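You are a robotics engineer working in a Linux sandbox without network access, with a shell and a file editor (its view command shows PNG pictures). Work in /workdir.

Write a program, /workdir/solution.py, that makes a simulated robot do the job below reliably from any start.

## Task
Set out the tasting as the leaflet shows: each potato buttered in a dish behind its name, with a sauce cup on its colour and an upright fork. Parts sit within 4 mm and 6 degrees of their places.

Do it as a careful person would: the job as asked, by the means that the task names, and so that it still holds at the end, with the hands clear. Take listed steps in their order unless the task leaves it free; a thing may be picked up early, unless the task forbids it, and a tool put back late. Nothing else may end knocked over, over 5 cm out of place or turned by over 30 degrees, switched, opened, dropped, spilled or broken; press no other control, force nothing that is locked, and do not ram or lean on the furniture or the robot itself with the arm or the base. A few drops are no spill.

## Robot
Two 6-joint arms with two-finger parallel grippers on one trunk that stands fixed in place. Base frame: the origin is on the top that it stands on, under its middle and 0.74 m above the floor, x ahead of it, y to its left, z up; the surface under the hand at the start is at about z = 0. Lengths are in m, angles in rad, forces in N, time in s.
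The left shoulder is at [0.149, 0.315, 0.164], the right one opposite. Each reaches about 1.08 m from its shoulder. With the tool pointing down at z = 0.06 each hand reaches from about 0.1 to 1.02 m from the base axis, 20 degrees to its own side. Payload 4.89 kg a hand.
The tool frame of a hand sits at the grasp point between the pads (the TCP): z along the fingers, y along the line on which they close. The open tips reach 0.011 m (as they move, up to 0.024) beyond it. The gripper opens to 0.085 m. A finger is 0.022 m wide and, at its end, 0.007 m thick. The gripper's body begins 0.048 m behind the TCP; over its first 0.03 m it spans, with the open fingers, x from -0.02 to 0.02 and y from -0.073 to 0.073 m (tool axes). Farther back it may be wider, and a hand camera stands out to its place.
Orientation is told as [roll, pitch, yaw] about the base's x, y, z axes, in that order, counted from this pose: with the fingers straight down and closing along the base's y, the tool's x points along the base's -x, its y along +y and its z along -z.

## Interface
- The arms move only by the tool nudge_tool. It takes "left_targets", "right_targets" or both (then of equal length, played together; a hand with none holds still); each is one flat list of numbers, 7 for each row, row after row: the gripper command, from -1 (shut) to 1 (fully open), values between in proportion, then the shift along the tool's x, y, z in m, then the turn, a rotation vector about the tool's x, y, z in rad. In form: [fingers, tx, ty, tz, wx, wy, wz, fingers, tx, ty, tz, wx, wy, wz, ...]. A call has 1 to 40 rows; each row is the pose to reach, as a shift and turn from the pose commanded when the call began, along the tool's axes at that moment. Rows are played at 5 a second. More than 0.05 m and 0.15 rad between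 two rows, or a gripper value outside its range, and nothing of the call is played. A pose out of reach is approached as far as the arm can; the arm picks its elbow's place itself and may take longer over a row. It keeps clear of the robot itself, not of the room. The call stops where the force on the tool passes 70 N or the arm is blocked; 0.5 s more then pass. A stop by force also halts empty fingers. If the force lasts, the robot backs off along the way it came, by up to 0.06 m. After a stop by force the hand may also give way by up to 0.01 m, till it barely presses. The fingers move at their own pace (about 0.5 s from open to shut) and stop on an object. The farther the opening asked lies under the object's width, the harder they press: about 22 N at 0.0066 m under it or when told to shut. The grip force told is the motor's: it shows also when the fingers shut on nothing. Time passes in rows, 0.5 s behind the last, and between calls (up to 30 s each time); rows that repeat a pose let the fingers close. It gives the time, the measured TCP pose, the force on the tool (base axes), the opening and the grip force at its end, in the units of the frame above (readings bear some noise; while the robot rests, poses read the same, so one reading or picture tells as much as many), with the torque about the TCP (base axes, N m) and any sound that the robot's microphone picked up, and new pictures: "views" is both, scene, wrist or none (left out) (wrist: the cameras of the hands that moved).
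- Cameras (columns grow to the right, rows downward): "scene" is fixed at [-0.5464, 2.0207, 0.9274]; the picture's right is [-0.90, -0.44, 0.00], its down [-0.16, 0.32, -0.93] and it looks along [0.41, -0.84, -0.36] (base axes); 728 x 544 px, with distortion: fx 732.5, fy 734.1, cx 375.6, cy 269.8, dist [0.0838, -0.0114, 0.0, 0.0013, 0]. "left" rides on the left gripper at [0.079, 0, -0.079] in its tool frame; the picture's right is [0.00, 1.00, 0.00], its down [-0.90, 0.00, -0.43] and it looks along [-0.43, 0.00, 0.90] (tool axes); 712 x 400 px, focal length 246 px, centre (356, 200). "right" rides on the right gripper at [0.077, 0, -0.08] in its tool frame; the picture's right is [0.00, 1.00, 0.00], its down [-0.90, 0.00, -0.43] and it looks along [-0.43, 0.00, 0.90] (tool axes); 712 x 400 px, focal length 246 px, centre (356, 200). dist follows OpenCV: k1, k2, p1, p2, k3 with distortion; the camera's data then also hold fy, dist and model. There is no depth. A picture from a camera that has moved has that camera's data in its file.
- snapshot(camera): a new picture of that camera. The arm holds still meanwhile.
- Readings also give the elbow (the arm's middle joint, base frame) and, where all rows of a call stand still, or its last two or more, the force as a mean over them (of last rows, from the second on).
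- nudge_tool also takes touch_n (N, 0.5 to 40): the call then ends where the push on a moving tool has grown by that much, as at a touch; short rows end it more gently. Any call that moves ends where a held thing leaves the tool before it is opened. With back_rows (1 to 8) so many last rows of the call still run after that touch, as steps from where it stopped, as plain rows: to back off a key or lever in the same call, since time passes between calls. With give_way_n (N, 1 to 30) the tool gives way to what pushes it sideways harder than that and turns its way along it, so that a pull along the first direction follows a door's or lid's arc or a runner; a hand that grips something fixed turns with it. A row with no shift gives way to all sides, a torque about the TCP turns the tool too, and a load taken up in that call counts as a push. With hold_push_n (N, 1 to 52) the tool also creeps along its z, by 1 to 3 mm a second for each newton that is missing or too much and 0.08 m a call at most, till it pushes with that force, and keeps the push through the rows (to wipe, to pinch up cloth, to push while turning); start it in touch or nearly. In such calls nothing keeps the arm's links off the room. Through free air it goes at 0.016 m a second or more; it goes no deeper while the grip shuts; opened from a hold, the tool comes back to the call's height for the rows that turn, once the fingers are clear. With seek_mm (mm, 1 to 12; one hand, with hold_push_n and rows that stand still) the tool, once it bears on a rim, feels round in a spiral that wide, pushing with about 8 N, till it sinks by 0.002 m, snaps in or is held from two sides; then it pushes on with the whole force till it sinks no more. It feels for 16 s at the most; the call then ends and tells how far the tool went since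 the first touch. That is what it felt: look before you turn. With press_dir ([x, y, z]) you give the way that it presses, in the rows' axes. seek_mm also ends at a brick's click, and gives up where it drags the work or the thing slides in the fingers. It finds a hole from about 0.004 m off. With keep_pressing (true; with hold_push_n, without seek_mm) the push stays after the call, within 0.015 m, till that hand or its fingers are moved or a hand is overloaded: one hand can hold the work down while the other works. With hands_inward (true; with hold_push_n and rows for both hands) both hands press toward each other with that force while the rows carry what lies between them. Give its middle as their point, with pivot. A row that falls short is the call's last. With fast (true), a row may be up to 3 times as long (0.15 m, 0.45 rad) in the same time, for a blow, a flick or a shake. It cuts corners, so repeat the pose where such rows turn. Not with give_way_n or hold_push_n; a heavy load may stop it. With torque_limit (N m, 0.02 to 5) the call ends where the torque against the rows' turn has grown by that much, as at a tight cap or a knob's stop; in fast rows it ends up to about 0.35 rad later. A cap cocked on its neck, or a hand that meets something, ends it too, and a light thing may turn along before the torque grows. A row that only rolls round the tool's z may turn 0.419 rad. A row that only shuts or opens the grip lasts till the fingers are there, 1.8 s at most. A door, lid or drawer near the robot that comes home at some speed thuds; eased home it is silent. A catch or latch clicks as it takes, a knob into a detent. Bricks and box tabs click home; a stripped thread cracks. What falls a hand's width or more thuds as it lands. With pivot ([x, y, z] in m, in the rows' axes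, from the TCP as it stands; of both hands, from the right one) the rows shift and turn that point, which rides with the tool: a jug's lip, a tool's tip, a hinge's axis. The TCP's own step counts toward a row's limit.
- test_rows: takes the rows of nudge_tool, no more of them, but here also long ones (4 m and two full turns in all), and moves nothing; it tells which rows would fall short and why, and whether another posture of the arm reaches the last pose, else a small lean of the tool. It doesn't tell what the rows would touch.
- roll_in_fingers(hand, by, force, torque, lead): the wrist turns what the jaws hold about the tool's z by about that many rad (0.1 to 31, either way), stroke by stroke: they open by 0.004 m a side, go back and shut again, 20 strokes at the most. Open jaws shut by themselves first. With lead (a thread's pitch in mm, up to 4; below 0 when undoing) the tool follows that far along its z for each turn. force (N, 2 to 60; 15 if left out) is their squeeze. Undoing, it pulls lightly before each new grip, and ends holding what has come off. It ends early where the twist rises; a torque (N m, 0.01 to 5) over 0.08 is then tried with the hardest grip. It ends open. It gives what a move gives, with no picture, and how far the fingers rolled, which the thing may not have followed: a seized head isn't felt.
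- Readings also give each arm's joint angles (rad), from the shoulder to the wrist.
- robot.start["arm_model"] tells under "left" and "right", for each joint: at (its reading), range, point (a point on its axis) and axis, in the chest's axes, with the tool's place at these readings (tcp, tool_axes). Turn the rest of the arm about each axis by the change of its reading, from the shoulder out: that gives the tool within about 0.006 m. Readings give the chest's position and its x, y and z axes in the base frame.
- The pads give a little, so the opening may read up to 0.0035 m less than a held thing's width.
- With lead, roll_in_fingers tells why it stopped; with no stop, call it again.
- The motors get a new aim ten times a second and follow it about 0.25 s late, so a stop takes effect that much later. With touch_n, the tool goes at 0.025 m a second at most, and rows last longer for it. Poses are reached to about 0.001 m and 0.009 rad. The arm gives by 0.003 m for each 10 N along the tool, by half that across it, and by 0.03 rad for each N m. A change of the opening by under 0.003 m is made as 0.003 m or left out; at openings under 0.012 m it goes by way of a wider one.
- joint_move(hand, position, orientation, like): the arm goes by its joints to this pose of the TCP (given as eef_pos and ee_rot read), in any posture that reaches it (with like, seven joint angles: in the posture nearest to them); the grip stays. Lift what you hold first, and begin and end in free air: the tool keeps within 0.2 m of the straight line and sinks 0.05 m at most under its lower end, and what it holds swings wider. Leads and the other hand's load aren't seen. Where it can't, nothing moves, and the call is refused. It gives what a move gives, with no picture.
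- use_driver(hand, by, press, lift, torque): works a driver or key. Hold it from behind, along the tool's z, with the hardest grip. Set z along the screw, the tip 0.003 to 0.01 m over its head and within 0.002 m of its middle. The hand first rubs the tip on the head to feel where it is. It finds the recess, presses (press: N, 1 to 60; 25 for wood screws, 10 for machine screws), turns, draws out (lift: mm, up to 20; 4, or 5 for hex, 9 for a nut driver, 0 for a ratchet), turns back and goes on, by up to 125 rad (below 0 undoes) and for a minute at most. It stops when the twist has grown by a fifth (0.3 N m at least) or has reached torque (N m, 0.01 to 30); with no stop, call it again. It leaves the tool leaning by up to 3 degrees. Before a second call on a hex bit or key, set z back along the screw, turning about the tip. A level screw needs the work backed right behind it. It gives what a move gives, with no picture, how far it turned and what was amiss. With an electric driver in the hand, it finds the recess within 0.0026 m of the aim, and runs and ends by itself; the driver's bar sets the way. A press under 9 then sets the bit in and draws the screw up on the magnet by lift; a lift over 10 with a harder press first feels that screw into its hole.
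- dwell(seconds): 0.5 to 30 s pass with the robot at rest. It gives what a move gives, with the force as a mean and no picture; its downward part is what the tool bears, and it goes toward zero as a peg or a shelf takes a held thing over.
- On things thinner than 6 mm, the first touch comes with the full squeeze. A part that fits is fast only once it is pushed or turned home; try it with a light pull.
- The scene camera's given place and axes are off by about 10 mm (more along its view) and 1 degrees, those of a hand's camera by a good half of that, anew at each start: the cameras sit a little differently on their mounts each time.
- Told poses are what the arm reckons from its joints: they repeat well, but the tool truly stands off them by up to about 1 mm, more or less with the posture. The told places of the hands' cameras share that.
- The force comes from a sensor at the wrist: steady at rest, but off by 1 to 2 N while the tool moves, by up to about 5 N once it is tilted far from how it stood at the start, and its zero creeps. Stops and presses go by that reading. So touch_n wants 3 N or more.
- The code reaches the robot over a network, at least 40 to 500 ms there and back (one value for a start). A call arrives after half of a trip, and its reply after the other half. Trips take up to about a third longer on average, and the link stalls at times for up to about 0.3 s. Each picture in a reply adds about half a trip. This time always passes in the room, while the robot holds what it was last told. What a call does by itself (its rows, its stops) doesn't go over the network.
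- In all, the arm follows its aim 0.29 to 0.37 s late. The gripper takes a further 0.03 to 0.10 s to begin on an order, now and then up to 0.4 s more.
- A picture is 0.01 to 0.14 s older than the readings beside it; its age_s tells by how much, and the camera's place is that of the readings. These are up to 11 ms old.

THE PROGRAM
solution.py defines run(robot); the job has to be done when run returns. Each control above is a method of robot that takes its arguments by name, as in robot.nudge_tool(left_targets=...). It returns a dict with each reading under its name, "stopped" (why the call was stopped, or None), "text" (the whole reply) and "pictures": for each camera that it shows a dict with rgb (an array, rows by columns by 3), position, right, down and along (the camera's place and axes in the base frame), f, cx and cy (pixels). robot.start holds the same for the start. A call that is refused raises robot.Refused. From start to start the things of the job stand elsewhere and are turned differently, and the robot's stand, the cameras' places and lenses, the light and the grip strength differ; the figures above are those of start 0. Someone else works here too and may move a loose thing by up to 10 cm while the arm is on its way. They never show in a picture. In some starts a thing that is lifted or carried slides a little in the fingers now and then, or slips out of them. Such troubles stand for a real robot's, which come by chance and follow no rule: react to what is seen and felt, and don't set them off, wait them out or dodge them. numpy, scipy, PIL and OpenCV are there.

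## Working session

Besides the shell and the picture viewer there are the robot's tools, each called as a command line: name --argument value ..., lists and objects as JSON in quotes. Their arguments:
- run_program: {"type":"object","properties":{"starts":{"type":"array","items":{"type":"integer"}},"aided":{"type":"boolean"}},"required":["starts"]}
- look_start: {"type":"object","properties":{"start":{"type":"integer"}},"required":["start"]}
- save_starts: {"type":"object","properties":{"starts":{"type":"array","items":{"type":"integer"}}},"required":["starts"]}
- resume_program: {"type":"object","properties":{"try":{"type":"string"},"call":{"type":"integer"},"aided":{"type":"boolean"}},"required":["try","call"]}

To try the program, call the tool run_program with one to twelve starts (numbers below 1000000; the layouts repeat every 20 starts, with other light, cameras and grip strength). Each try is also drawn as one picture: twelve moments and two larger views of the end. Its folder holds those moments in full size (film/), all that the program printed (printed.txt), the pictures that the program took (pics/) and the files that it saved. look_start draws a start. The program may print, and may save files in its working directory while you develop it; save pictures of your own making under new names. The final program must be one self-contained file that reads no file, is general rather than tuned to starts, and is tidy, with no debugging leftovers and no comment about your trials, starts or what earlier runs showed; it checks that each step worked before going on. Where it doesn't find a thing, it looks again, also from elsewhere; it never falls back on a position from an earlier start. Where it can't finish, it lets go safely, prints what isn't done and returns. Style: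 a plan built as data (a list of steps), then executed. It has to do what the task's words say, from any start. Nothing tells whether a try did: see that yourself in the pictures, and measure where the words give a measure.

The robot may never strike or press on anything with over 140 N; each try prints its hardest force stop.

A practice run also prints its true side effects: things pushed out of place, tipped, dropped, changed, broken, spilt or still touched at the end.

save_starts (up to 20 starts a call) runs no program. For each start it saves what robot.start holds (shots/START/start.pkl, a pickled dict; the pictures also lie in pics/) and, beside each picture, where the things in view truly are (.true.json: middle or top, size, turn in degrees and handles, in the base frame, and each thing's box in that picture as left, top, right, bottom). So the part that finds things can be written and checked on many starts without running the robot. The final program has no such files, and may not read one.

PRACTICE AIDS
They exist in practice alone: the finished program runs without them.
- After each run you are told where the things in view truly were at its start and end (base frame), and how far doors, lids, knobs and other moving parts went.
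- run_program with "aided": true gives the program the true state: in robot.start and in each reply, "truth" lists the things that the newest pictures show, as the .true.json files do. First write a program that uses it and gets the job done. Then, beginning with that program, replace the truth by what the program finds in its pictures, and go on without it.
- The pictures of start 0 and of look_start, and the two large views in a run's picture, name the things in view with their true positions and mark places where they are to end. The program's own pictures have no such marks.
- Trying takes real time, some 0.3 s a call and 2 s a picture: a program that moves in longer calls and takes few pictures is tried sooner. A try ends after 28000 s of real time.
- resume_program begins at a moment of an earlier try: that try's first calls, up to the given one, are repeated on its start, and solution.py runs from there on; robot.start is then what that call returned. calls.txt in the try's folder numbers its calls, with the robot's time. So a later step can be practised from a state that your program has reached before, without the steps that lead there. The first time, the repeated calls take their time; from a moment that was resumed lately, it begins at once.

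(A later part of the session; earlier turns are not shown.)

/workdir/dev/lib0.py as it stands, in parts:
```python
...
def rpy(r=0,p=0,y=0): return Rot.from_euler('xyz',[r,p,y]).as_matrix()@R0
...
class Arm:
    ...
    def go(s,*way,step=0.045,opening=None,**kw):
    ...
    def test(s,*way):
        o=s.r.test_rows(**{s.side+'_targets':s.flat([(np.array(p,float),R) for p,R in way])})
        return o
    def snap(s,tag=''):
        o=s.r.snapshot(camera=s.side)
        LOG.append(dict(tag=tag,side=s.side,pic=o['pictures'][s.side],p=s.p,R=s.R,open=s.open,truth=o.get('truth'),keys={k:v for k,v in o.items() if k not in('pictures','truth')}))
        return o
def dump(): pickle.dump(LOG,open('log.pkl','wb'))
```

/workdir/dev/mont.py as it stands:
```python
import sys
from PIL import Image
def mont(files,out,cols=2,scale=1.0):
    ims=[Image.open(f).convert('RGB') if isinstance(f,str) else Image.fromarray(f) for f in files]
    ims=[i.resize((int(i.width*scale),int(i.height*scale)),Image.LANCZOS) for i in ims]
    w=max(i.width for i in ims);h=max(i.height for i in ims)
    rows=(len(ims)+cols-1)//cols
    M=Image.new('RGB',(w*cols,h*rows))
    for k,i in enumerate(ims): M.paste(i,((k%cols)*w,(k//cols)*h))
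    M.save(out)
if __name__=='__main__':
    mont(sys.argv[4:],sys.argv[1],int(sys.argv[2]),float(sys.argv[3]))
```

View /workdir/dev/m1.png

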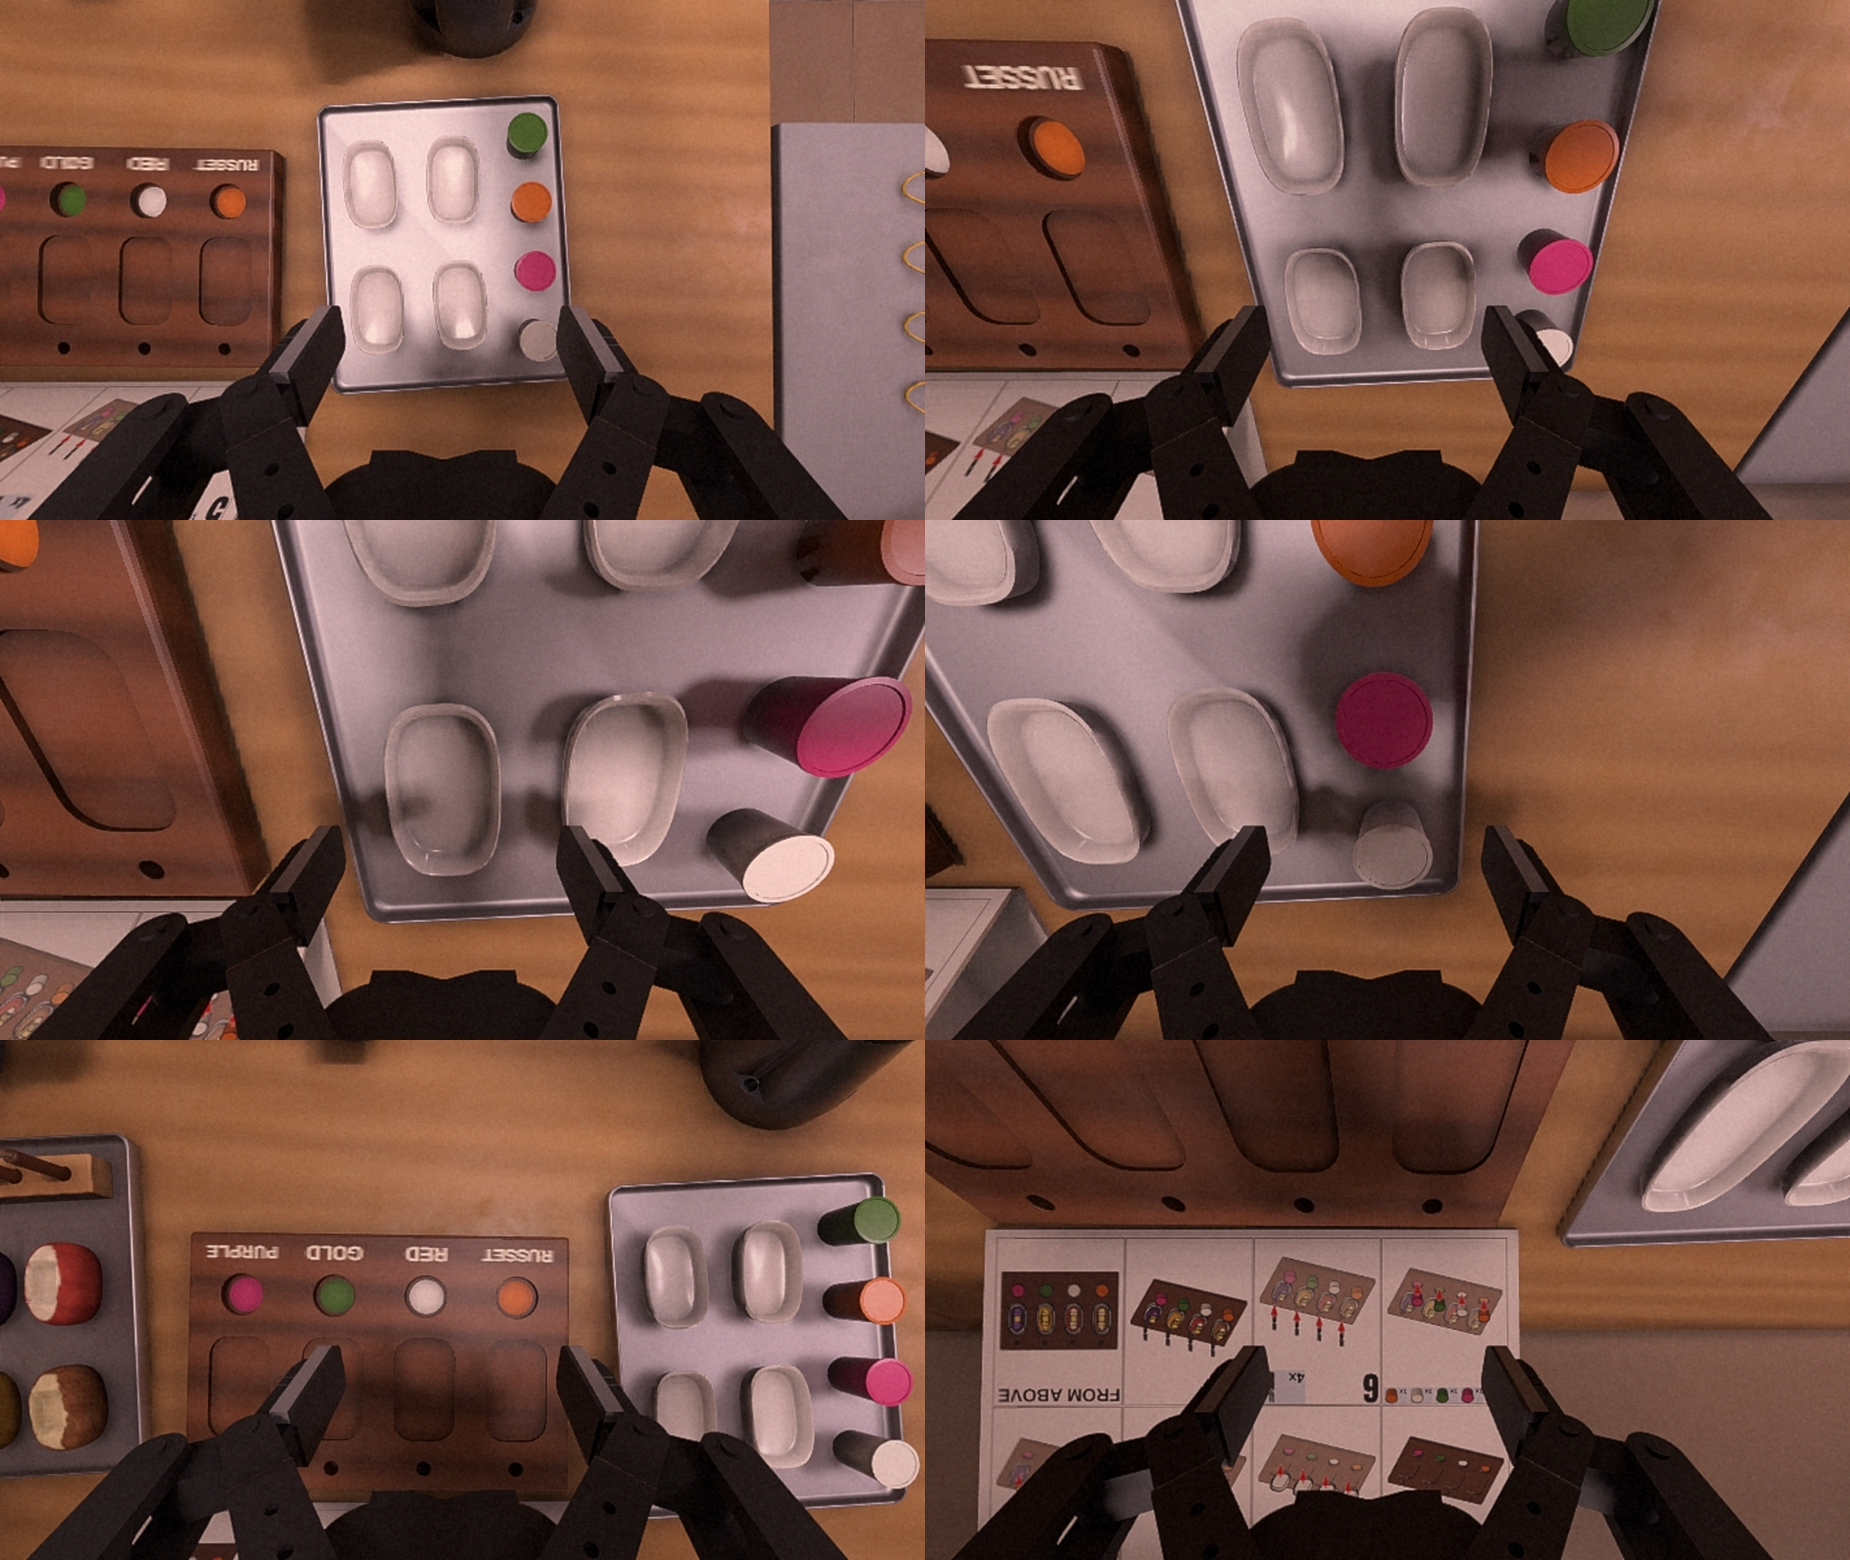

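View /workdir/dev/m2.png

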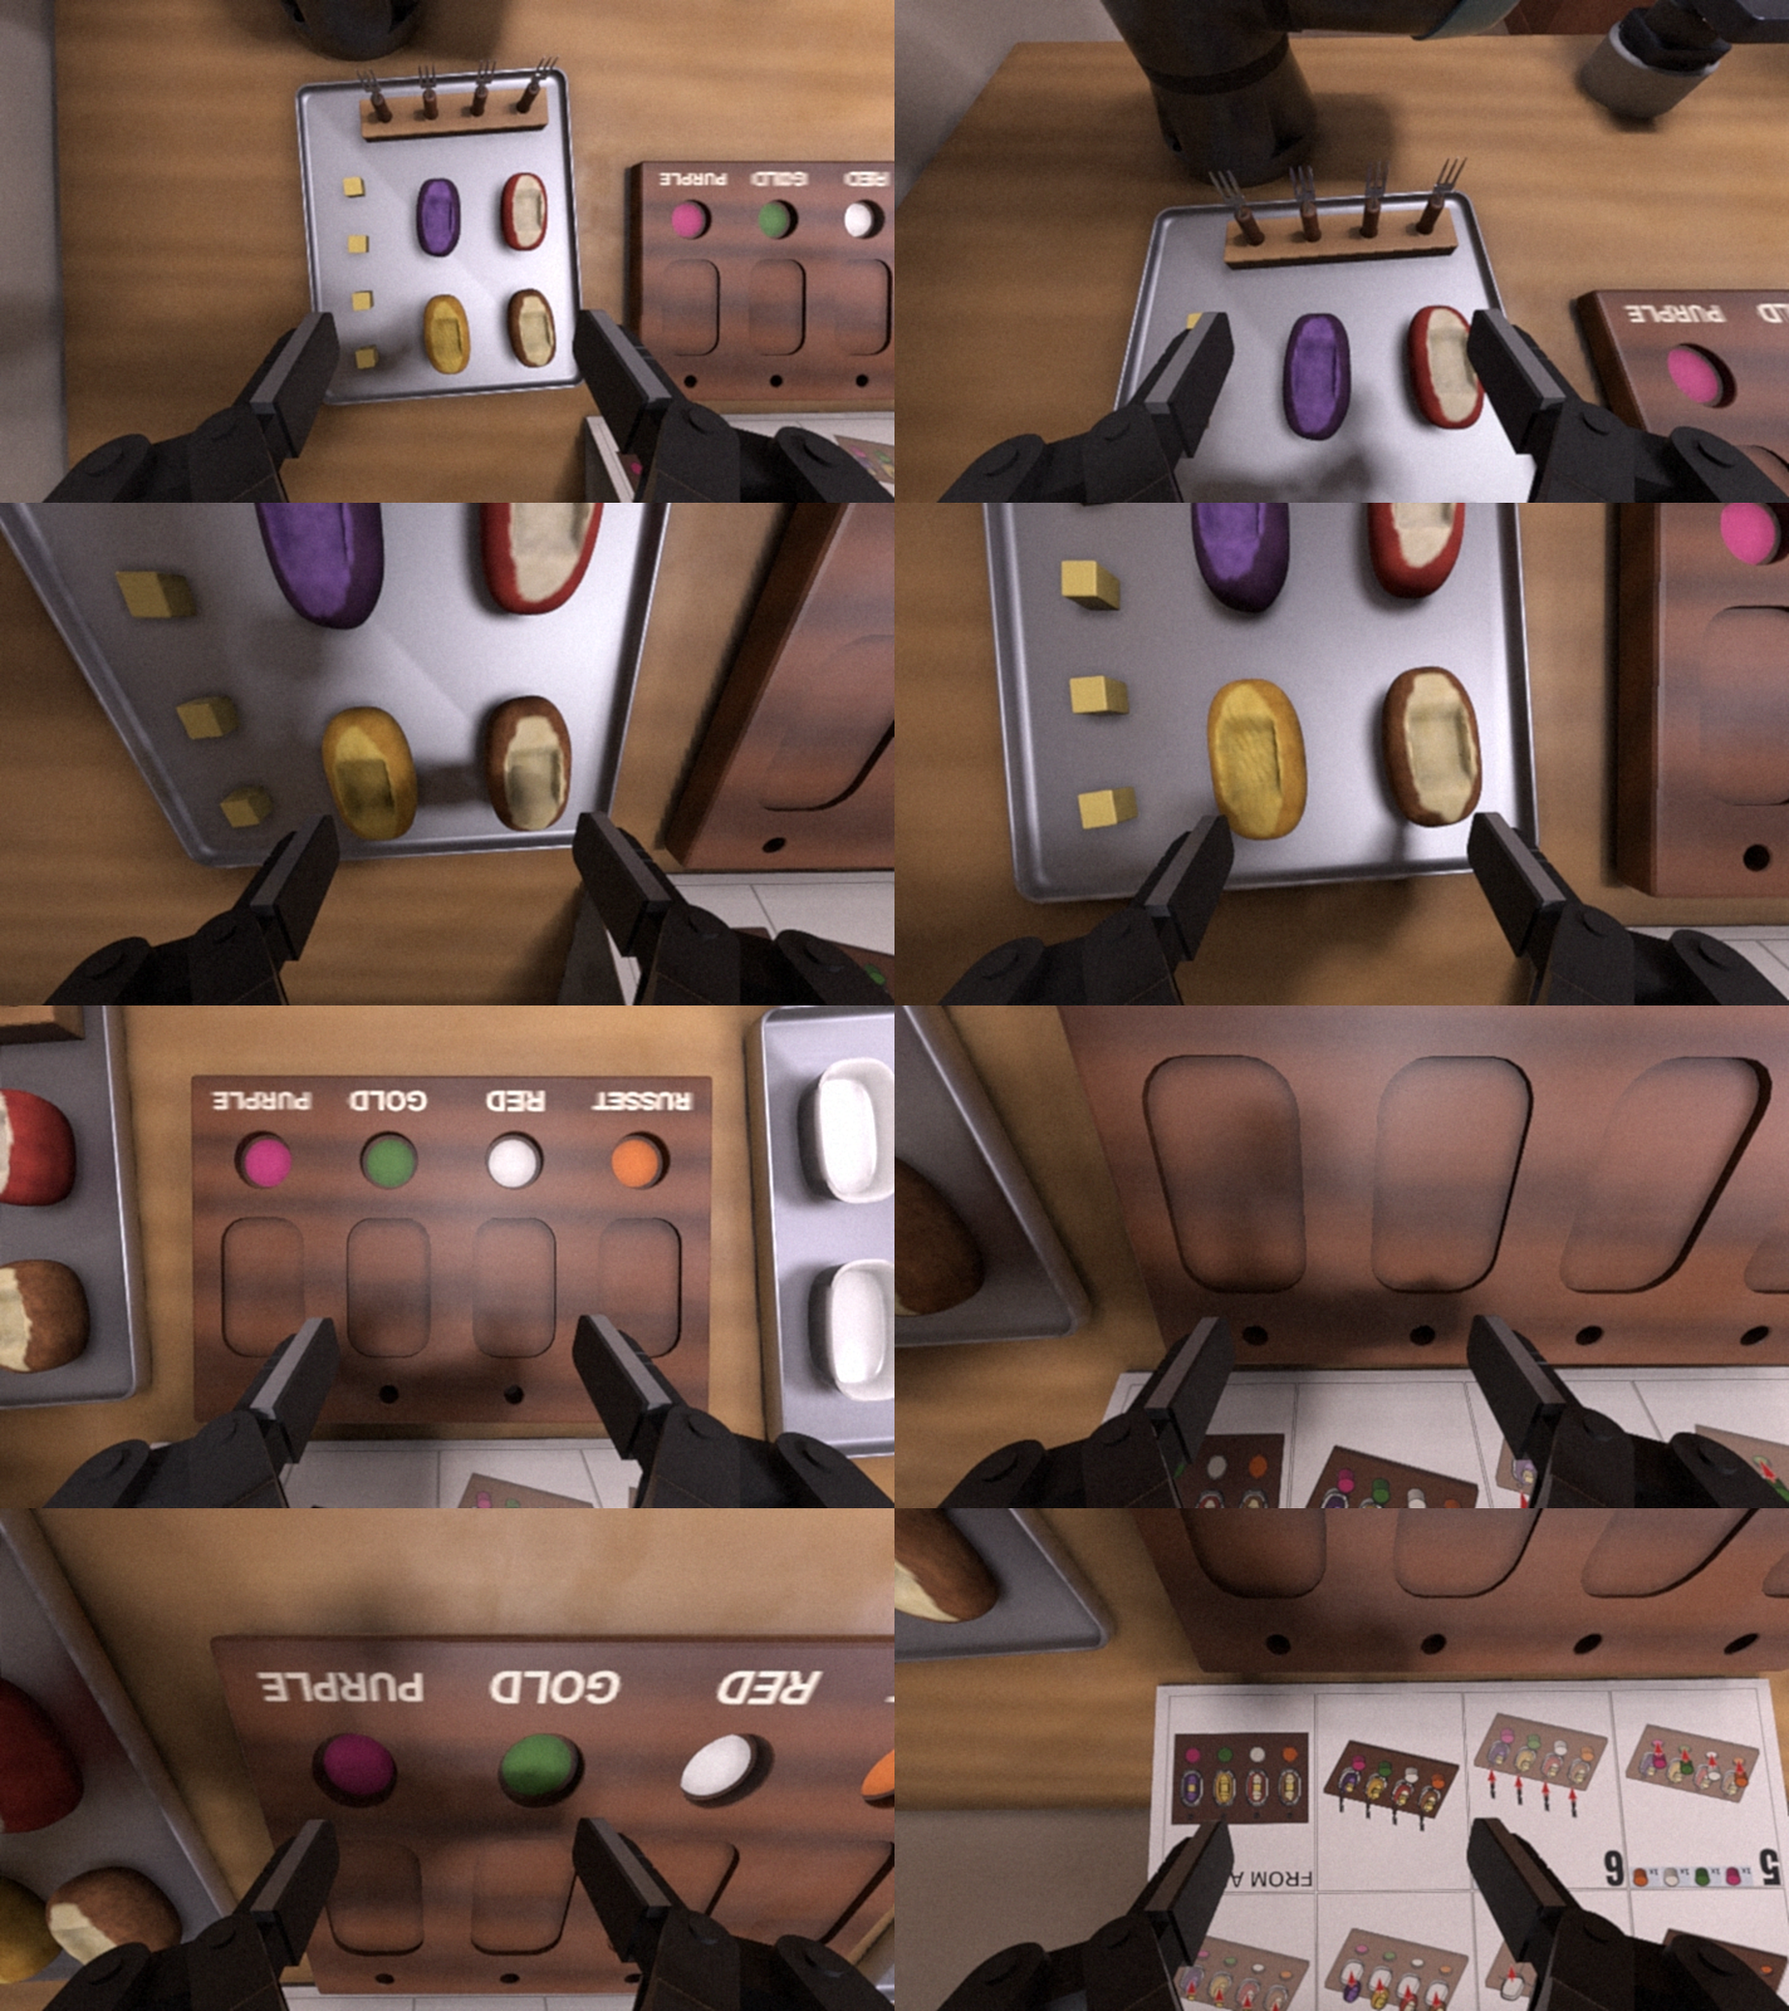

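```bash
cd /workdir; cat > dev/e2.py <<'E'
def look(A,t,dist,yaw,pitch,tag,roll=0):
    R=rpy(roll,pitch,yaw)
    d=R@np.array([-0.30,0,0.954])
    cam=np.array(t)-d*dist
    p=cam-R@np.array([0.079,0,-0.079])
    A.go((p,R)); A.snap(tag)
def run(robot):
    L=Arm(robot,'left'); R=Arm(robot,'right')
    T=robot.start['truth']
    B=np.array([t for t in T if 'board' in t['name']][0]['centre']); B[2]=0.024
    F=sorted([t['centre'] for t in T if 'fork' in t['name']],key=lambda c:-c[1]); F=[np.array(f) for f in F]; F.append(2*F[2]-F[1])
    G=np.array([t for t in T if 'green' in t['name']][0]['centre'])
    D=[np.array(t['centre']) for t in T if 'dish' in t['name']]
    try:
        L.go(([0.42,0.42,0.3],rpy(0,0,0)))
        R.go(([0.42,-0.35,0.3],rpy(0,0,0)))
        for A,home in((L,[0.42,0.42,0.3]),(R,[0.5,-0.45,0.3])):
            for yaw,pitch,dist in ((0,0.3,0.3),(0,0.3,0.2),(0,-0.2,0.24),(0.8,0.2,0.24),(1.57,0.3,0.26),(-0.8,0.1,0.24),(-1.57,0.3,0.26)):
                look(A,B,dist,yaw,pitch,'board')
            A.go((home,rpy(0,0,0)))
        for f in F:
            for yaw in (1.57,-1.57):
                for roll in (0,-0.3):
                    Q=Rot.from_euler('x',roll).as_matrix()@rpy(0,0,yaw)
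                    print('L fork',f,yaw,roll,L.test(([0.35,0,0.2],Q),([f[0],f[1],0.15],Q),([f[0],f[1],0.06],Q))['text'])
        for f in [G]+D:
            for pitch in (0,0.25,0.45,0.7):
                Q=rpy(0,pitch,0)
                print('L',f,pitch,L.test(([f[0],f[1],0.12],Q),([f[0],f[1],0.03],Q))['text'])
        look(L,np.mean(D,0),0.3,0,0.3,'ltray'); look(L,np.mean(D,0),0.2,0,0.6,'ltray')
        L.go(([0.42,0.42,0.3],rpy(0,0,0)))
        look(R,F[2]+[0.12,0,-0.03],0.3,0,0.4,'rtray')
    finally: dump()
E
cat dev/lib0.py dev/e2.py > solution.py
```

```text
(no output)
```

run_program --starts '[0,9,2]' --aided true

```text
start 0: the program ran to its end; ended at 58 s after 75 calls; force stops 0; side effects: none; picture: runs/004_start0/film.png
truly, at the start (base frame, m): tasting board middle [0.363, 0.03, 0.012], turned -91.0 degrees; oval dish middle [0.285, 0.308, 0.013], turned -85.0 degrees; baked russet potato middle [0.405, -0.251, 0.021], turned 7.0 degrees; butter cube middle [0.265, -0.422, 0.013], turned -84.0 degrees; orange sauce cup middle [0.307, 0.479, 0.021], turned -87.0 degrees; tasting fork middle [0.193, -0.257, 0.055], turned -87.0 degrees; oval dish middle [0.28, 0.398, 0.013], turned -90.0 degrees; baked red potato middle [0.293, -0.257, 0.021], turned 0.0 degrees; white sauce cup middle [0.451, 0.488, 0.021], turned -87.0 degrees; tasting fork middle [0.195, -0.301, 0.055], turned -87.0 degrees; oval dish middle [0.421, 0.316, 0.013], turned -88.0 degrees; baked gold potato middle [0.41, -0.333, 0.021], turned 5.0 degrees; butter cube middle [0.377, -0.416, 0.013], turned -86.0 degrees; green sauce cup middle [0.235, 0.475, 0.021], turned -87.0 degrees; tasting fork middle [0.198, -0.345, 0.055], turned -87.0 degrees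; oval dish middle [0.416, 0.405, 0.013], turned -85.0 degrees
truly, at the end (base frame, m): tasting board middle [0.363, 0.03, 0.012], turned -91.0 degrees; oval dish middle [0.285, 0.308, 0.013], turned -85.0 degrees; baked russet potato middle [0.405, -0.251, 0.021], turned 7.0 degrees; butter cube middle [0.265, -0.422, 0.013], turned -84.0 degrees; orange sauce cup middle [0.307, 0.479, 0.021], turned -87.0 degrees; tasting fork middle [0.193, -0.257, 0.055], turned -87.0 degrees; oval dish middle [0.28, 0.398, 0.013], turned -90.0 degrees; baked red potato middle [0.293, -0.257, 0.021], turned 0.0 degrees; butter cube middle [0.321, -0.419, 0.013], turned -91.0 degrees; white sauce cup middle [0.451, 0.488, 0.021], turned -87.0 degrees; tasting fork middle [0.195, -0.301, 0.055], turned -87.0 degrees; oval dish middle [0.421, 0.316, 0.013], turned -88.0 degrees; baked gold potato middle [0.41, -0.333, 0.021], turned 5.0 degrees; butter cube middle [0.377, -0.416, 0.013], turned -86.0 degrees; green sauce cup middle [0.235, 0.475, 0.021], turned -87.0 degrees; tasting fork middle [0.198, -0.345, 0.055], turned -87.0 degrees
57 -0.3 left hand would fall short: row 2, 3 (row 2: the arm would meet the other arm; short by 0.149 m and 0.0 rad; no clear posture reaches the last pose from here)
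L fork [ 0.201 -0.389  0.055] -1.57 0 left hand would fall short: row 2, 3 (row 2: the arm would meet the other arm; short by 0.154 m and 0.0 rad; no clear posture reaches the last pose from here; it does with the tool turned by [0.0, 0.524, 0.0] rad about the base axes)
L fork [ 0.201 -0.389  0.055] -1.57 -0.3 left hand would fall short: row 2, 3 (row 2: the arm would meet the other arm; short by 0.149 m and 0.0 rad; no clear posture reaches the last pose from here)
L [0.235 0.475 0.021] 0 left hand would fall short: row 1, 2 (row 1: the arm would meet the robot's body; short by 0.03 m and 0.0 rad; no clear posture reaches the last pose from here; it does with the tool turned by [-0.192, 0.192, 0.0] rad about the base axes)
L [0.235 0.475 0.021] 0.25 every row is in reach
L [0.235 0.475 0.021] 0.45 every row is in reach
L [0.235 0.475 0.021] 0.7 every row is in reach
L [0.285 0.308 0.013] 0 every row is in reach
L [0.285 0.308 0.013] 0.25 every row is in reach
L [0.285 0.308 0.013] 0.45 every row is in reach
L [0.285 0.308 0.013] 0.7 every row is in reach
L [0.28  0.398 0.013] 0 left hand would fall short: row 2 (row 2: the arm would meet the robot's body; short by 0.028 m and 0.0 rad; no clear posture reaches the last pose from here; it does with the tool turned by [-0.192, 0.192, 0.0] rad about the base axes)
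L [0.28  0.398 0.013] 0.25 every row is in reach
L [0.28  0.398 0.013] 0.45 every row is in reach
L [0.28  0.398 0.013] 0.7 every row is in reach
L [0.421 0.316 0.013] 0 every row is in reach
L [0.421 0.316 0.013] 0.25 every row is in reach
L [0.421 0.316 0.013] 0.45 every row is in reach
L [0.421 0.316 0.013] 0.7 every row is in reach
L [0.416 0.405 0.013] 0 every row is in reach
L [0.416 0.405 0.013] 0.25 every row is in reach
L [0.416 0.405 0.013] 0.45 every row is in reach
L [0.416 0.405 0.013] 0.7 every row is in reach
left t 52.3 to [0.4012 0.3568 0.2142] err [-0.4  0.7 -0.4] [0.005 0.002 0.001] F [0.1 0.6 0. ] op 0.0851 0.0 None
left t 53.9 to [0.4293 0.3568 0.0945] err [-0.   0.  -0.5] [0.004 0.001 0.001] F [ 0.5  0.2 -0.8] op 0.0851 0.1 None
left t 56.0 to [0.42 0.42 0.3 ] err [-0.7 -0.1  0. ] [-0.     0.002  0.002] F [-0.2  0.3  0. ] op 0.0851 0.1 None
right t 57.6 to [ 0.3886 -0.345   0.2201] err [-0.3  0.2 -0.2] [-0.005  0.    -0.   ] F [ 0.6 -0.6  0. ] op 0.0851 0.1 None

start 9: the program crashed; ended at 0 s after 0 calls; force stops 0; side effects: none; picture: runs/004_start9/film.png
truly, at the start (base frame, m): tasting board middle [0.346, -0.024, 0.012], turned -87.0 degrees; oval dish middle [0.256, 0.279, 0.013], turned -94.0 degrees; baked russet potato middle [0.414, -0.311, 0.021], turned 4.0 degrees; orange sauce cup middle [0.306, 0.444, 0.021], turned -96.0 degrees; oval dish middle [0.266, 0.368, 0.013], turned -99.0 degrees; baked red potato middle [0.302, -0.311, 0.021], turned -3.0 degrees; white sauce cup middle [0.449, 0.429, 0.021], turned -96.0 degrees; oval dish middle [0.391, 0.264, 0.013], turned -97.0 degrees; baked gold potato middle [0.415, -0.392, 0.021], turned 2.0 degrees; butter cube middle [0.377, -0.473, 0.013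], turned -89.0 degrees; oval dish middle [0.401, 0.353, 0.013], turned -94.0 degrees; baked purple potato middle [0.302, -0.393, 0.021], turned -5.0 degrees; butter cube middle [0.433, -0.473, 0.013], turned -85.0 degrees; pink sauce cup middle [0.378, 0.436, 0.021], turned -96.0 degrees; dish pan middle [0.332, 0.349, 0.007], turned -96.0 degrees; potato pan middle [0.32, -0.391, 0.007], turned -90.0 degrees
truly, at the end (base frame, m): tasting board middle [0.346, -0.024, 0.012], turned -87.0 degrees; oval dish middle [0.256, 0.279, 0.013], turned -94.0 degrees; baked russet potato middle [0.414, -0.311, 0.021], turned 4.0 degrees; orange sauce cup middle [0.306, 0.444, 0.021], turned -96.0 degrees; oval dish middle [0.266, 0.368, 0.013], turned -99.0 degrees; baked red potato middle [0.302, -0.311, 0.021], turned -3.0 degrees; white sauce cup middle [0.449, 0.429, 0.021], turned -96.0 degrees; oval dish middle [0.391, 0.264, 0.013], turned -97.0 degrees; baked gold potato middle [0.415, -0.392, 0.021], turned 2.0 degrees; butter cube middle [0.377, -0.473, 0.013], turned -89.0 degrees; oval dish middle [0.401, 0.353, 0.013], turned -94.0 degrees; baked purple potato middle [0.302, -0.393, 0.021], turned -5.0 degrees; butter cube middle [0.433, -0.473, 0.013], turned -85.0 degrees; pink sauce cup middle [0.378, 0.436, 0.021], turned -96.0 degrees; dish pan middle [0.332, 0.349, 0.007], turned -96.0 degrees; potato pan middle [0.32, -0.391, 0.007], turned -90.0 degrees
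Traceback (most recent call last):
  File "solution.py", line 53, in run
    F=sorted([t['centre'] for t in T if 'fork' in t['name']],key=lambda c:-c[1]); F=[np.array(f) for f in F]; F.append(2*F[2]-F[1])
                                                                                                                         ~^^^
IndexError: list index out of range

start 2: the program ran to its end; ended at 70 s after 71 calls; force stops 0; side effects: none; picture: runs/004_start2/film.png
truly, at the start (base frame, m): tasting board middle [0.351, 0.015, 0.012], turned -88.0 degrees; oval dish middle [0.263, 0.282, 0.013], turned -88.0 degrees; baked russet potato middle [0.413, -0.283, 0.021], turned 2.0 degrees; butter cube middle [0.257, -0.44, 0.013], turned -89.0 degrees; orange sauce cup middle [0.295, 0.452, 0.021], turned -90.0 degrees; tasting fork middle [0.202, -0.268, 0.055], turned -92.0 degrees; oval dish middle [0.263, 0.372, 0.013], turned -93.0 degrees; baked red potato middle [0.301, -0.278, 0.021], turned -5.0 degrees; butter cube middle [0.313, -0.442, 0.013], turned -96.0 degrees; white sauce cup middle [0.439, 0.452, 0.021], turned -90.0 degrees; tasting fork middle [0.2, -0.312, 0.055], turned -92.0 degrees; oval dish middle [0.399, 0.282, 0.013], turned -91.0 degrees; baked gold potato middle [0.41, -0.365, 0.021], turned 0.0 degrees; butter cube middle [0.369, -0.444, 0.013], turned -91.0 degrees; green sauce cup middle [0.223, 0.452, 0.021], turned -90.0 degrees; tasting fork middle [0.198, -0.356, 0.055], turned -92.0 degrees
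truly, at the end (base frame, m): tasting board middle [0.351, 0.015, 0.012], turned -88.0 degrees; oval dish middle [0.263, 0.282, 0.013], turned -88.0 degrees; baked russet potato middle [0.413, -0.283, 0.021], turned 2.0 degrees; butter cube middle [0.257, -0.44, 0.013], turned -89.0 degrees; orange sauce cup middle [0.295, 0.452, 0.021], turned -90.0 degrees; tasting fork middle [0.202, -0.268, 0.055], turned -92.0 degrees; oval dish middle [0.263, 0.372, 0.013], turned -93.0 degrees; baked red potato middle [0.301, -0.278, 0.021], turned -5.0 degrees; butter cube middle [0.313, -0.442, 0.013], turned -96.0 degrees; white sauce cup middle [0.439, 0.452, 0.021], turned -90.0 degrees; tasting fork middle [0.2, -0.312, 0.055], turned -92.0 degrees; oval dish middle [0.399, 0.282, 0.013], turned -91.0 degrees; baked gold potato middle [0.41, -0.365, 0.021], turned 0.0 degrees; butter cube middle [0.369, -0.444, 0.013], turned -91.0 degrees; green sauce cup middle [0.223, 0.452, 0.021], turned -90.0 degrees; tasting fork middle [0.198, -0.356, 0.055], turned -92.0 degrees
ast pose from here)
L fork [ 0.196 -0.4    0.055] 1.57 -0.3 left hand would fall short: row 2, 3 (row 2: the arm would meet the other arm; short by 0.16 m and 0.0 rad; no clear posture reaches the last pose from here)
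L fork [ 0.196 -0.4    0.055] -1.57 0 left hand would fall short: row 2, 3 (row 2: the arm would meet the other arm; short by 0.166 m and 0.0 rad; no clear posture reaches the last pose from here)
L fork [ 0.196 -0.4    0.055] -1.57 -0.3 left hand would fall short: row 2, 3 (row 2: the arm would meet the other arm; short by 0.16 m and 0.0 rad; no clear posture reaches the last pose from here)
L [0.223 0.452 0.021] 0 left hand would fall short: row 1, 2 (row 1: the arm would meet the robot's body; short by 0.056 m and 0.0 rad; no clear posture reaches the last pose from here; it does with the tool turned by [-0.367, 0.367, 0.0] rad about the base axes)
L [0.223 0.452 0.021] 0.25 left hand would fall short: row 1, 2 (row 1: the arm would meet the robot's body; short by 0.006 m and 0.0 rad; no clear posture reaches the last pose from here; it does with the tool turned by [-0.262, 0.0, 0.07] rad about the base axes)
L [0.223 0.452 0.021] 0.45 every row is in reach
L [0.223 0.452 0.021] 0.7 every row is in reach
L [0.263 0.282 0.013] 0 every row is in reach
L [0.263 0.282 0.013] 0.25 every row is in reach
L [0.263 0.282 0.013] 0.45 every row is in reach
L [0.263 0.282 0.013] 0.7 every row is in reach
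L [0.263 0.372 0.013] 0 left hand would fall short: row 2 (row 2: the arm would meet the robot's body; short by 0.08 m and 0.0 rad; no clear posture reaches the last pose from here; it does with the tool turned by [-0.192, 0.192, 0.0] rad about the base axes)
L [0.263 0.372 0.013] 0.25 every row is in reach
L [0.263 0.372 0.013] 0.45 every row is in reach
L [0.263 0.372 0.013] 0.7 every row is in reach
L [0.399 0.282 0.013] 0 every row is in reach
L [0.399 0.282 0.013] 0.25 every row is in reach
L [0.399 0.282 0.013] 0.45 every row is in reach
L [0.399 0.282 0.013] 0.7 every row is in reach
left t 62.8 to [0.3591 0.312  0.2142] err [ 0.1  0.2 -0.6] [ 0.004 -0.005 -0.003] F [0.4 0.1 0.2] op 0.0852 0.1 None
left t 64.7 to [0.3871 0.312  0.0945] err [ 0.5  0.  -0.5] [-0.004  0.002 -0.   ] F [ 0.1 -0.1  0.5] op 0.0852 0.1 None
left t 67.3 to [0.42 0.42 0.3 ] err [0.2 0.3 0.2] [-0.002 -0.003  0.002] F [-0.1 -0.1  0.1] op 0.0852 0.0 None
right t 69.0 to [ 0.3886 -0.356   0.2201] err [-0.4  0.2 -0.1] [0.002 0.    0.001] F [-0.8 -0.5 -0.4] op 0.0852 0.0 None
```

```bash
cd /workdir; grep 'L fork' runs/004_start0/printed.txt | cut -c1-170; python3 - <<'E'
import pickle,sys
sys.path.insert(0,'dev')
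from mont import mont
L=pickle.load(open('runs/004_start2/log.pkl','rb'))
mont([l['pic']['rgb'] for l in L][:],'dev/m1.png',4,0.68)
E
```

```text
L fork [ 0.193 -0.257  0.055] 1.57 0 left hand would fall short: row 2, 3 (row 2: the arm would meet the other arm; short by 0.063 m and 0.0 rad; no clear posture reaches
L fork [ 0.193 -0.257  0.055] 1.57 -0.3 left hand would fall short: row 2, 3 (row 2: the arm would meet the other arm; short by 0.052 m and 0.0 rad; no clear posture reac
L fork [ 0.193 -0.257  0.055] -1.57 0 left hand would fall short: row 2, 3 (row 2: the arm would meet the other arm; short by 0.063 m and 0.0 rad; no clear posture reache
L fork [ 0.193 -0.257  0.055] -1.57 -0.3 left hand would fall short: row 2, 3 (row 2: the arm would meet the other arm; short by 0.052 m and 0.0 rad; no clear posture rea
L fork [ 0.195 -0.301  0.055] 1.57 0 left hand would fall short: row 2, 3 (row 2: the arm would meet the other arm; short by 0.096 m and 0.0 rad; no clear posture reaches
L fork [ 0.195 -0.301  0.055] 1.57 -0.3 left hand would fall short: row 2, 3 (row 2: the arm would meet the other arm; short by 0.087 m and 0.0 rad; no clear posture reac
L fork [ 0.195 -0.301  0.055] -1.57 0 left hand would fall short: row 2, 3 (row 2: the arm would meet the other arm; short by 0.096 m and 0.0 rad; no clear posture reache
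L fork [ 0.195 -0.301  0.055] -1.57 -0.3 left hand would fall short: row 2, 3 (row 2: the arm would meet the other arm; short by 0.087 m and 0.0 rad; no clear posture rea
L fork [ 0.198 -0.345  0.055] 1.57 0 left hand would fall short: row 2, 3 (row 2: the arm would meet the other arm; short by 0.126 m and 0.0 rad; no clear posture reaches
L fork [ 0.198 -0.345  0.055] 1.57 -0.3 left hand would fall short: row 2, 3 (row 2: the arm would meet the other arm; short by 0.119 m and 0.0 rad; no clear posture reac
L fork [ 0.198 -0.345  0.055] -1.57 0 left hand would fall short: row 2, 3 (row 2: the arm would meet the other arm; short by 0.126 m and 0.0 rad; no clear posture reache
L fork [ 0.198 -0.345  0.055] -1.57 -0.3 left hand would fall short: row 2, 3 (row 2: the arm would meet the other arm; short by 0.119 m and 0.0 rad; no clear posture rea
L fork [ 0.201 -0.389  0.055] 1.57 0 left hand would fall short: row 2, 3 (row 2: the arm would meet the other arm; short by 0.154 m and 0.0 rad; no clear posture reaches
L fork [ 0.201 -0.389  0.055] 1.57 -0.3 left hand would fall short: row 2, 3 (row 2: the arm would meet the other arm; short by 0.149 m and 0.0 rad; no clear posture reac
L fork [ 0.201 -0.389  0.055] -1.57 0 left hand would fall short: row 2, 3 (row 2: the arm would meet the other arm; short by 0.154 m and 0.0 rad; no clear posture reache
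L fork [ 0.201 -0.389  0.055] -1.57 -0.3 left hand would fall short: row 2, 3 (row 2: the arm would meet the other arm; short by 0.149 m and 0.0 rad; no clear posture rea
```

View /workdir/dev/m1.png

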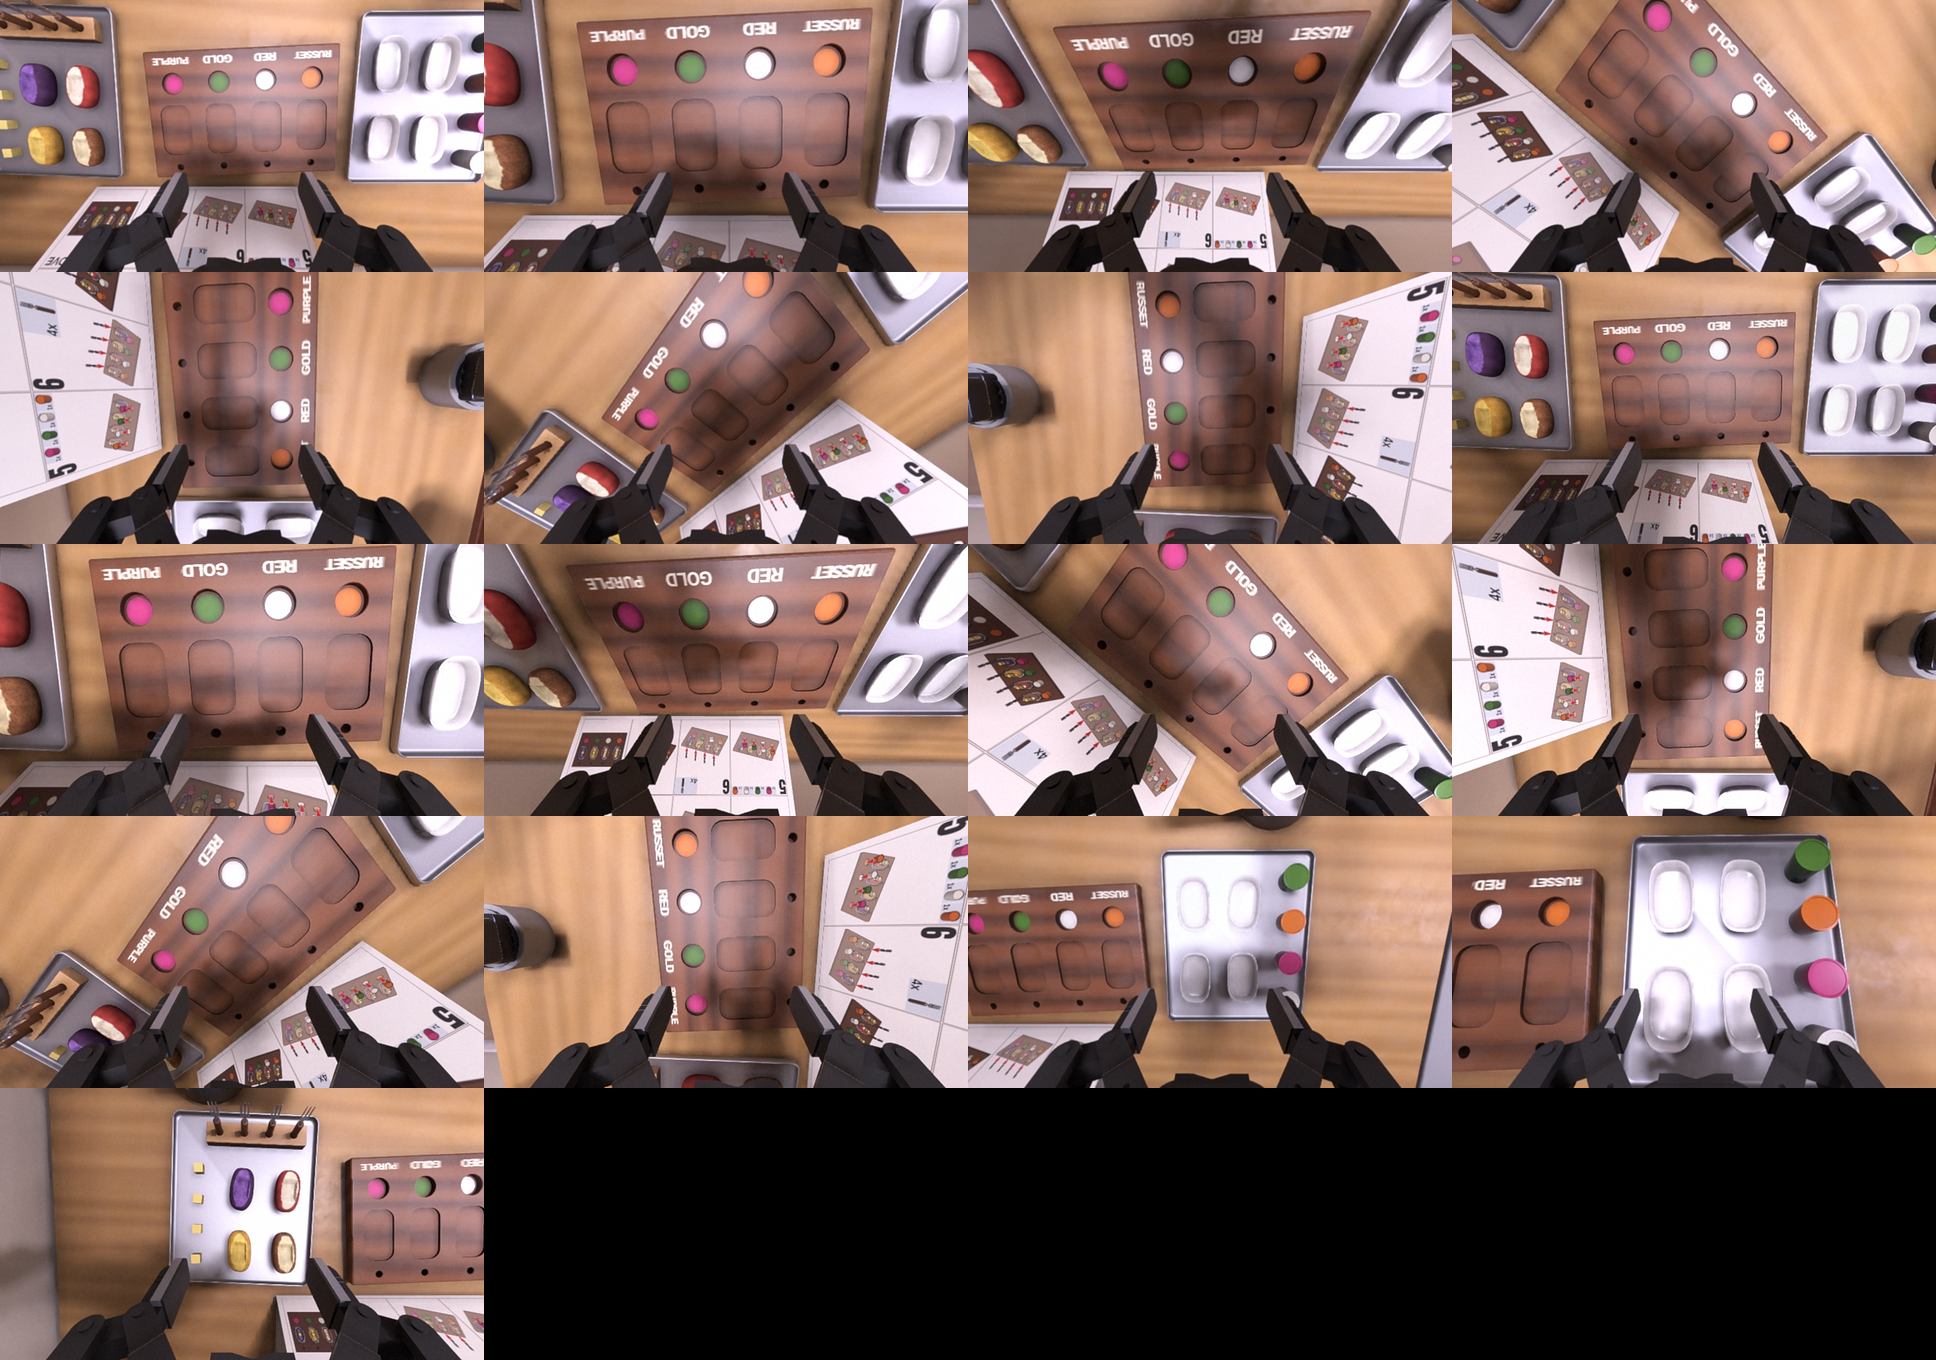

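```bash
cd /workdir; cat > dev/ba.py <<'E'
import pickle,sys,numpy as np,cv2
from scipy.spatial.transform import Rotation as Rot
from scipy.optimize import least_squares
np.set_printoptions(precision=3,suppress=True,linewidth=150)
def cam(pic,x):
    A=np.array([pic['right'],pic['down'],pic['along']]).T
    U,_,V=np.linalg.svd(A);A=U@V
    return np.array(pic['position'])+A@x[:3],A@Rot.from_rotvec(x[3:6]).as_matrix()
def proj(pic,x,P):
    c,A=cam(pic,x);q=(P-c)@A; f=pic['f']*(1+(x[6] if len(x)>6 else 0))
    return q[...,:2]/q[...,2:]*f+[pic['cx']-.5,pic['cy']-.5]
def rays(pic,x,uv):
    c,A=cam(pic,x); f=pic['f']*(1+(x[6] if len(x)>6 else 0))
    n=(uv-[pic['cx']-.5,pic['cy']-.5]-(x[8:10]*100 if len(x)>8 else 0))/f
    if len(x)>7: n=n*(1+x[7]*(n**2).sum(1,keepdims=True))
    d=np.c_[n,np.ones(len(n))]@A.T
    return c,d
def onz(pic,x,uv,z):
    c,d=rays(pic,x,uv); return c+d*((z-c[2])/d[:,2:])
def ortho(pic,x,B,yaw,z,half=(0.13,0.19),res=0.0007):
    a,b=np.meshgrid(np.arange(-half[0],half[0]+1e-9,res),np.arange(-half[1],half[1]+1e-9,res),indexing='ij')
    a,b=-a,-b
    P=np.stack([B[0]+a*np.cos(yaw)-b*np.sin(yaw),B[1]+a*np.sin(yaw)+b*np.cos(yaw),0*a+z],-1)
    uv=proj(pic,x,P).astype(np.float32)
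    return cv2.remap(pic['rgb'],uv[...,0],uv[...,1],cv2.INTER_CUBIC),uv,a,b
def calib(V,B,yaw,n=6):
    x=np.zeros(6)
    for it in range(3):
        O=[ortho(v,x,B,yaw,0.024) for v in V]
        G=[cv2.GaussianBlur(cv2.cvtColor(o[0],cv2.COLOR_RGB2GRAY).astype(np.float32),(0,0),1) for o in O]
        a,b=O[0][2:]
        pts=[(-0.1,y+d) for y in(-.126,-.042,.042,.126) for d in(-.02,0,.02)]+[(0.097,y) for y in(-.126,-.042,.042,.126)]
        M=[]
        s=16 if it==0 else 4
        for pa,pb in pts:
            i=np.argmin(abs(a[:,0]-pa));j=np.argmin(abs(b[0]-pb));r=17
            for k in range(len(V)):
              for l in range(k+1,len(V)):
                T=G[k][i-r:i+r+1,j-r:j+r+1];S=G[l][i-r-s:i+r+s+1,j-r-s:j+r+s+1]
                if T.min()<1 or S.min()<1: continue
                C=cv2.matchTemplate(S,T,cv2.TM_CCOEFF_NORMED);u,v=np.unravel_index(C.argmax(),C.shape)
                if C.max()<0.9 or min(u,v)==0 or max(u,v)==2*s: continue
                du=u-s+.5*(C[u-1,v]-C[u+1,v])/(C[u-1,v]-2*C[u,v]+C[u+1,v]);dv=v-s+.5*(C[u,v-1]-C[u,v+1])/(C[u,v-1]-2*C[u,v]+C[u,v+1])
                uv2=np.array([cv2.getRectSubPix(np.ascontiguousarray(O[l][1][...,c]),(1,1),(j+dv,i+du))[0,0] for c in(0,1)])
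                M.append((k,l,O[k][1][i,j],uv2))
        def res(x): return np.concatenate([(onz(V[k],x,u[None],.024)-onz(V[l],x,w[None],.024))[0,:2] for k,l,u,w in M])*1000
        r=least_squares(res,x,loss='soft_l1',f_scale=0.3,x_scale=0.01);x=r.x
    print(len(M),'rms',np.sqrt(np.mean(r.fun**2)),x*1000,'sd',np.sqrt(np.diag(np.linalg.inv(r.jac.T@r.jac)))*0.3*1000)
    r=least_squares(res,np.r_[x,0,0,0,0],loss='soft_l1',f_scale=0.3,x_scale=0.01)
    print('   with lens rms',np.sqrt(np.mean(r.fun**2)),r.x*1000)
    return x
if __name__=='__main__':
  out={}
  for run in ('004_start0','004_start2'):
    L=pickle.load(open(f'runs/{run}/log.pkl','rb'))
    b=[t for t in L[0]['truth'] if 'board' in t['name']][0]
    for side in('left','right'):
        V=[l['pic'] for l in L if l['side']==side and l['tag']=='board']
        l=[l for l in L if l['side']==side][0]
        print(run,side,l['R'].T@(l['pic']['position']-l['p']),l['R'].T@l['pic']['along'])
        out[run,side]=calib(V,b['centre'],np.radians(b['yaw']+90))
  pickle.dump(out,open('dev/cal0.pkl','wb'))
E
python3 dev/ba.py
```

```text
004_start0 left [ 0.079  0.001 -0.079] [-0.429 -0.     0.903]
210 rms 0.19623178034333646 [  3.138   8.77  -12.216  14.886  10.615  -4.816] sd [0.113 0.147 0.269 0.429 0.491 2.15 ]
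   with lens rms 0.1674884909516626 [  3.181   8.385 -11.749  16.098  11.055  -5.172   7.4    -0.927   1.915  -3.696]
004_start0 right [ 0.076  0.    -0.08 ] [-0.429  0.001  0.903]
191 rms 0.3038180751701444 [-2.642  1.623  4.345 -7.314 -0.72  12.487] sd [0.114 0.131 0.28  0.398 0.506 1.822]
   with lens rms 0.29036505108510396 [-2.693  1.824  3.838 -6.614 -1.337 13.758 -4.825 -1.004 -1.493 -2.109]
004_start2 left [ 0.076  0.    -0.08 ] [-0.429 -0.004  0.904]
228 rms 0.2671003318696189 [ -0.098  -4.744 -12.408   0.032  -7.087   2.724] sd [0.117 0.138 0.289 0.426 0.498 1.78 ]
   with lens rms 0.2678433998994583 [ -0.136  -4.719 -12.568   0.142  -7.505   2.909   3.308  -1.231  -1.569   0.827]
004_start2 right [ 0.077 -0.001 -0.079] [-0.431  0.001  0.902]
219 rms 0.2735353084125588 [-4.044 -1.064 -5.556  0.886 -2.826  3.963] sd [0.118 0.143 0.277 0.432 0.506 1.839]
   with lens rms 0.2510551766438679 [-4.232 -1.192 -5.661  2.854 -3.939  4.196 -6.703 -1.569 -4.705 -8.551]
```

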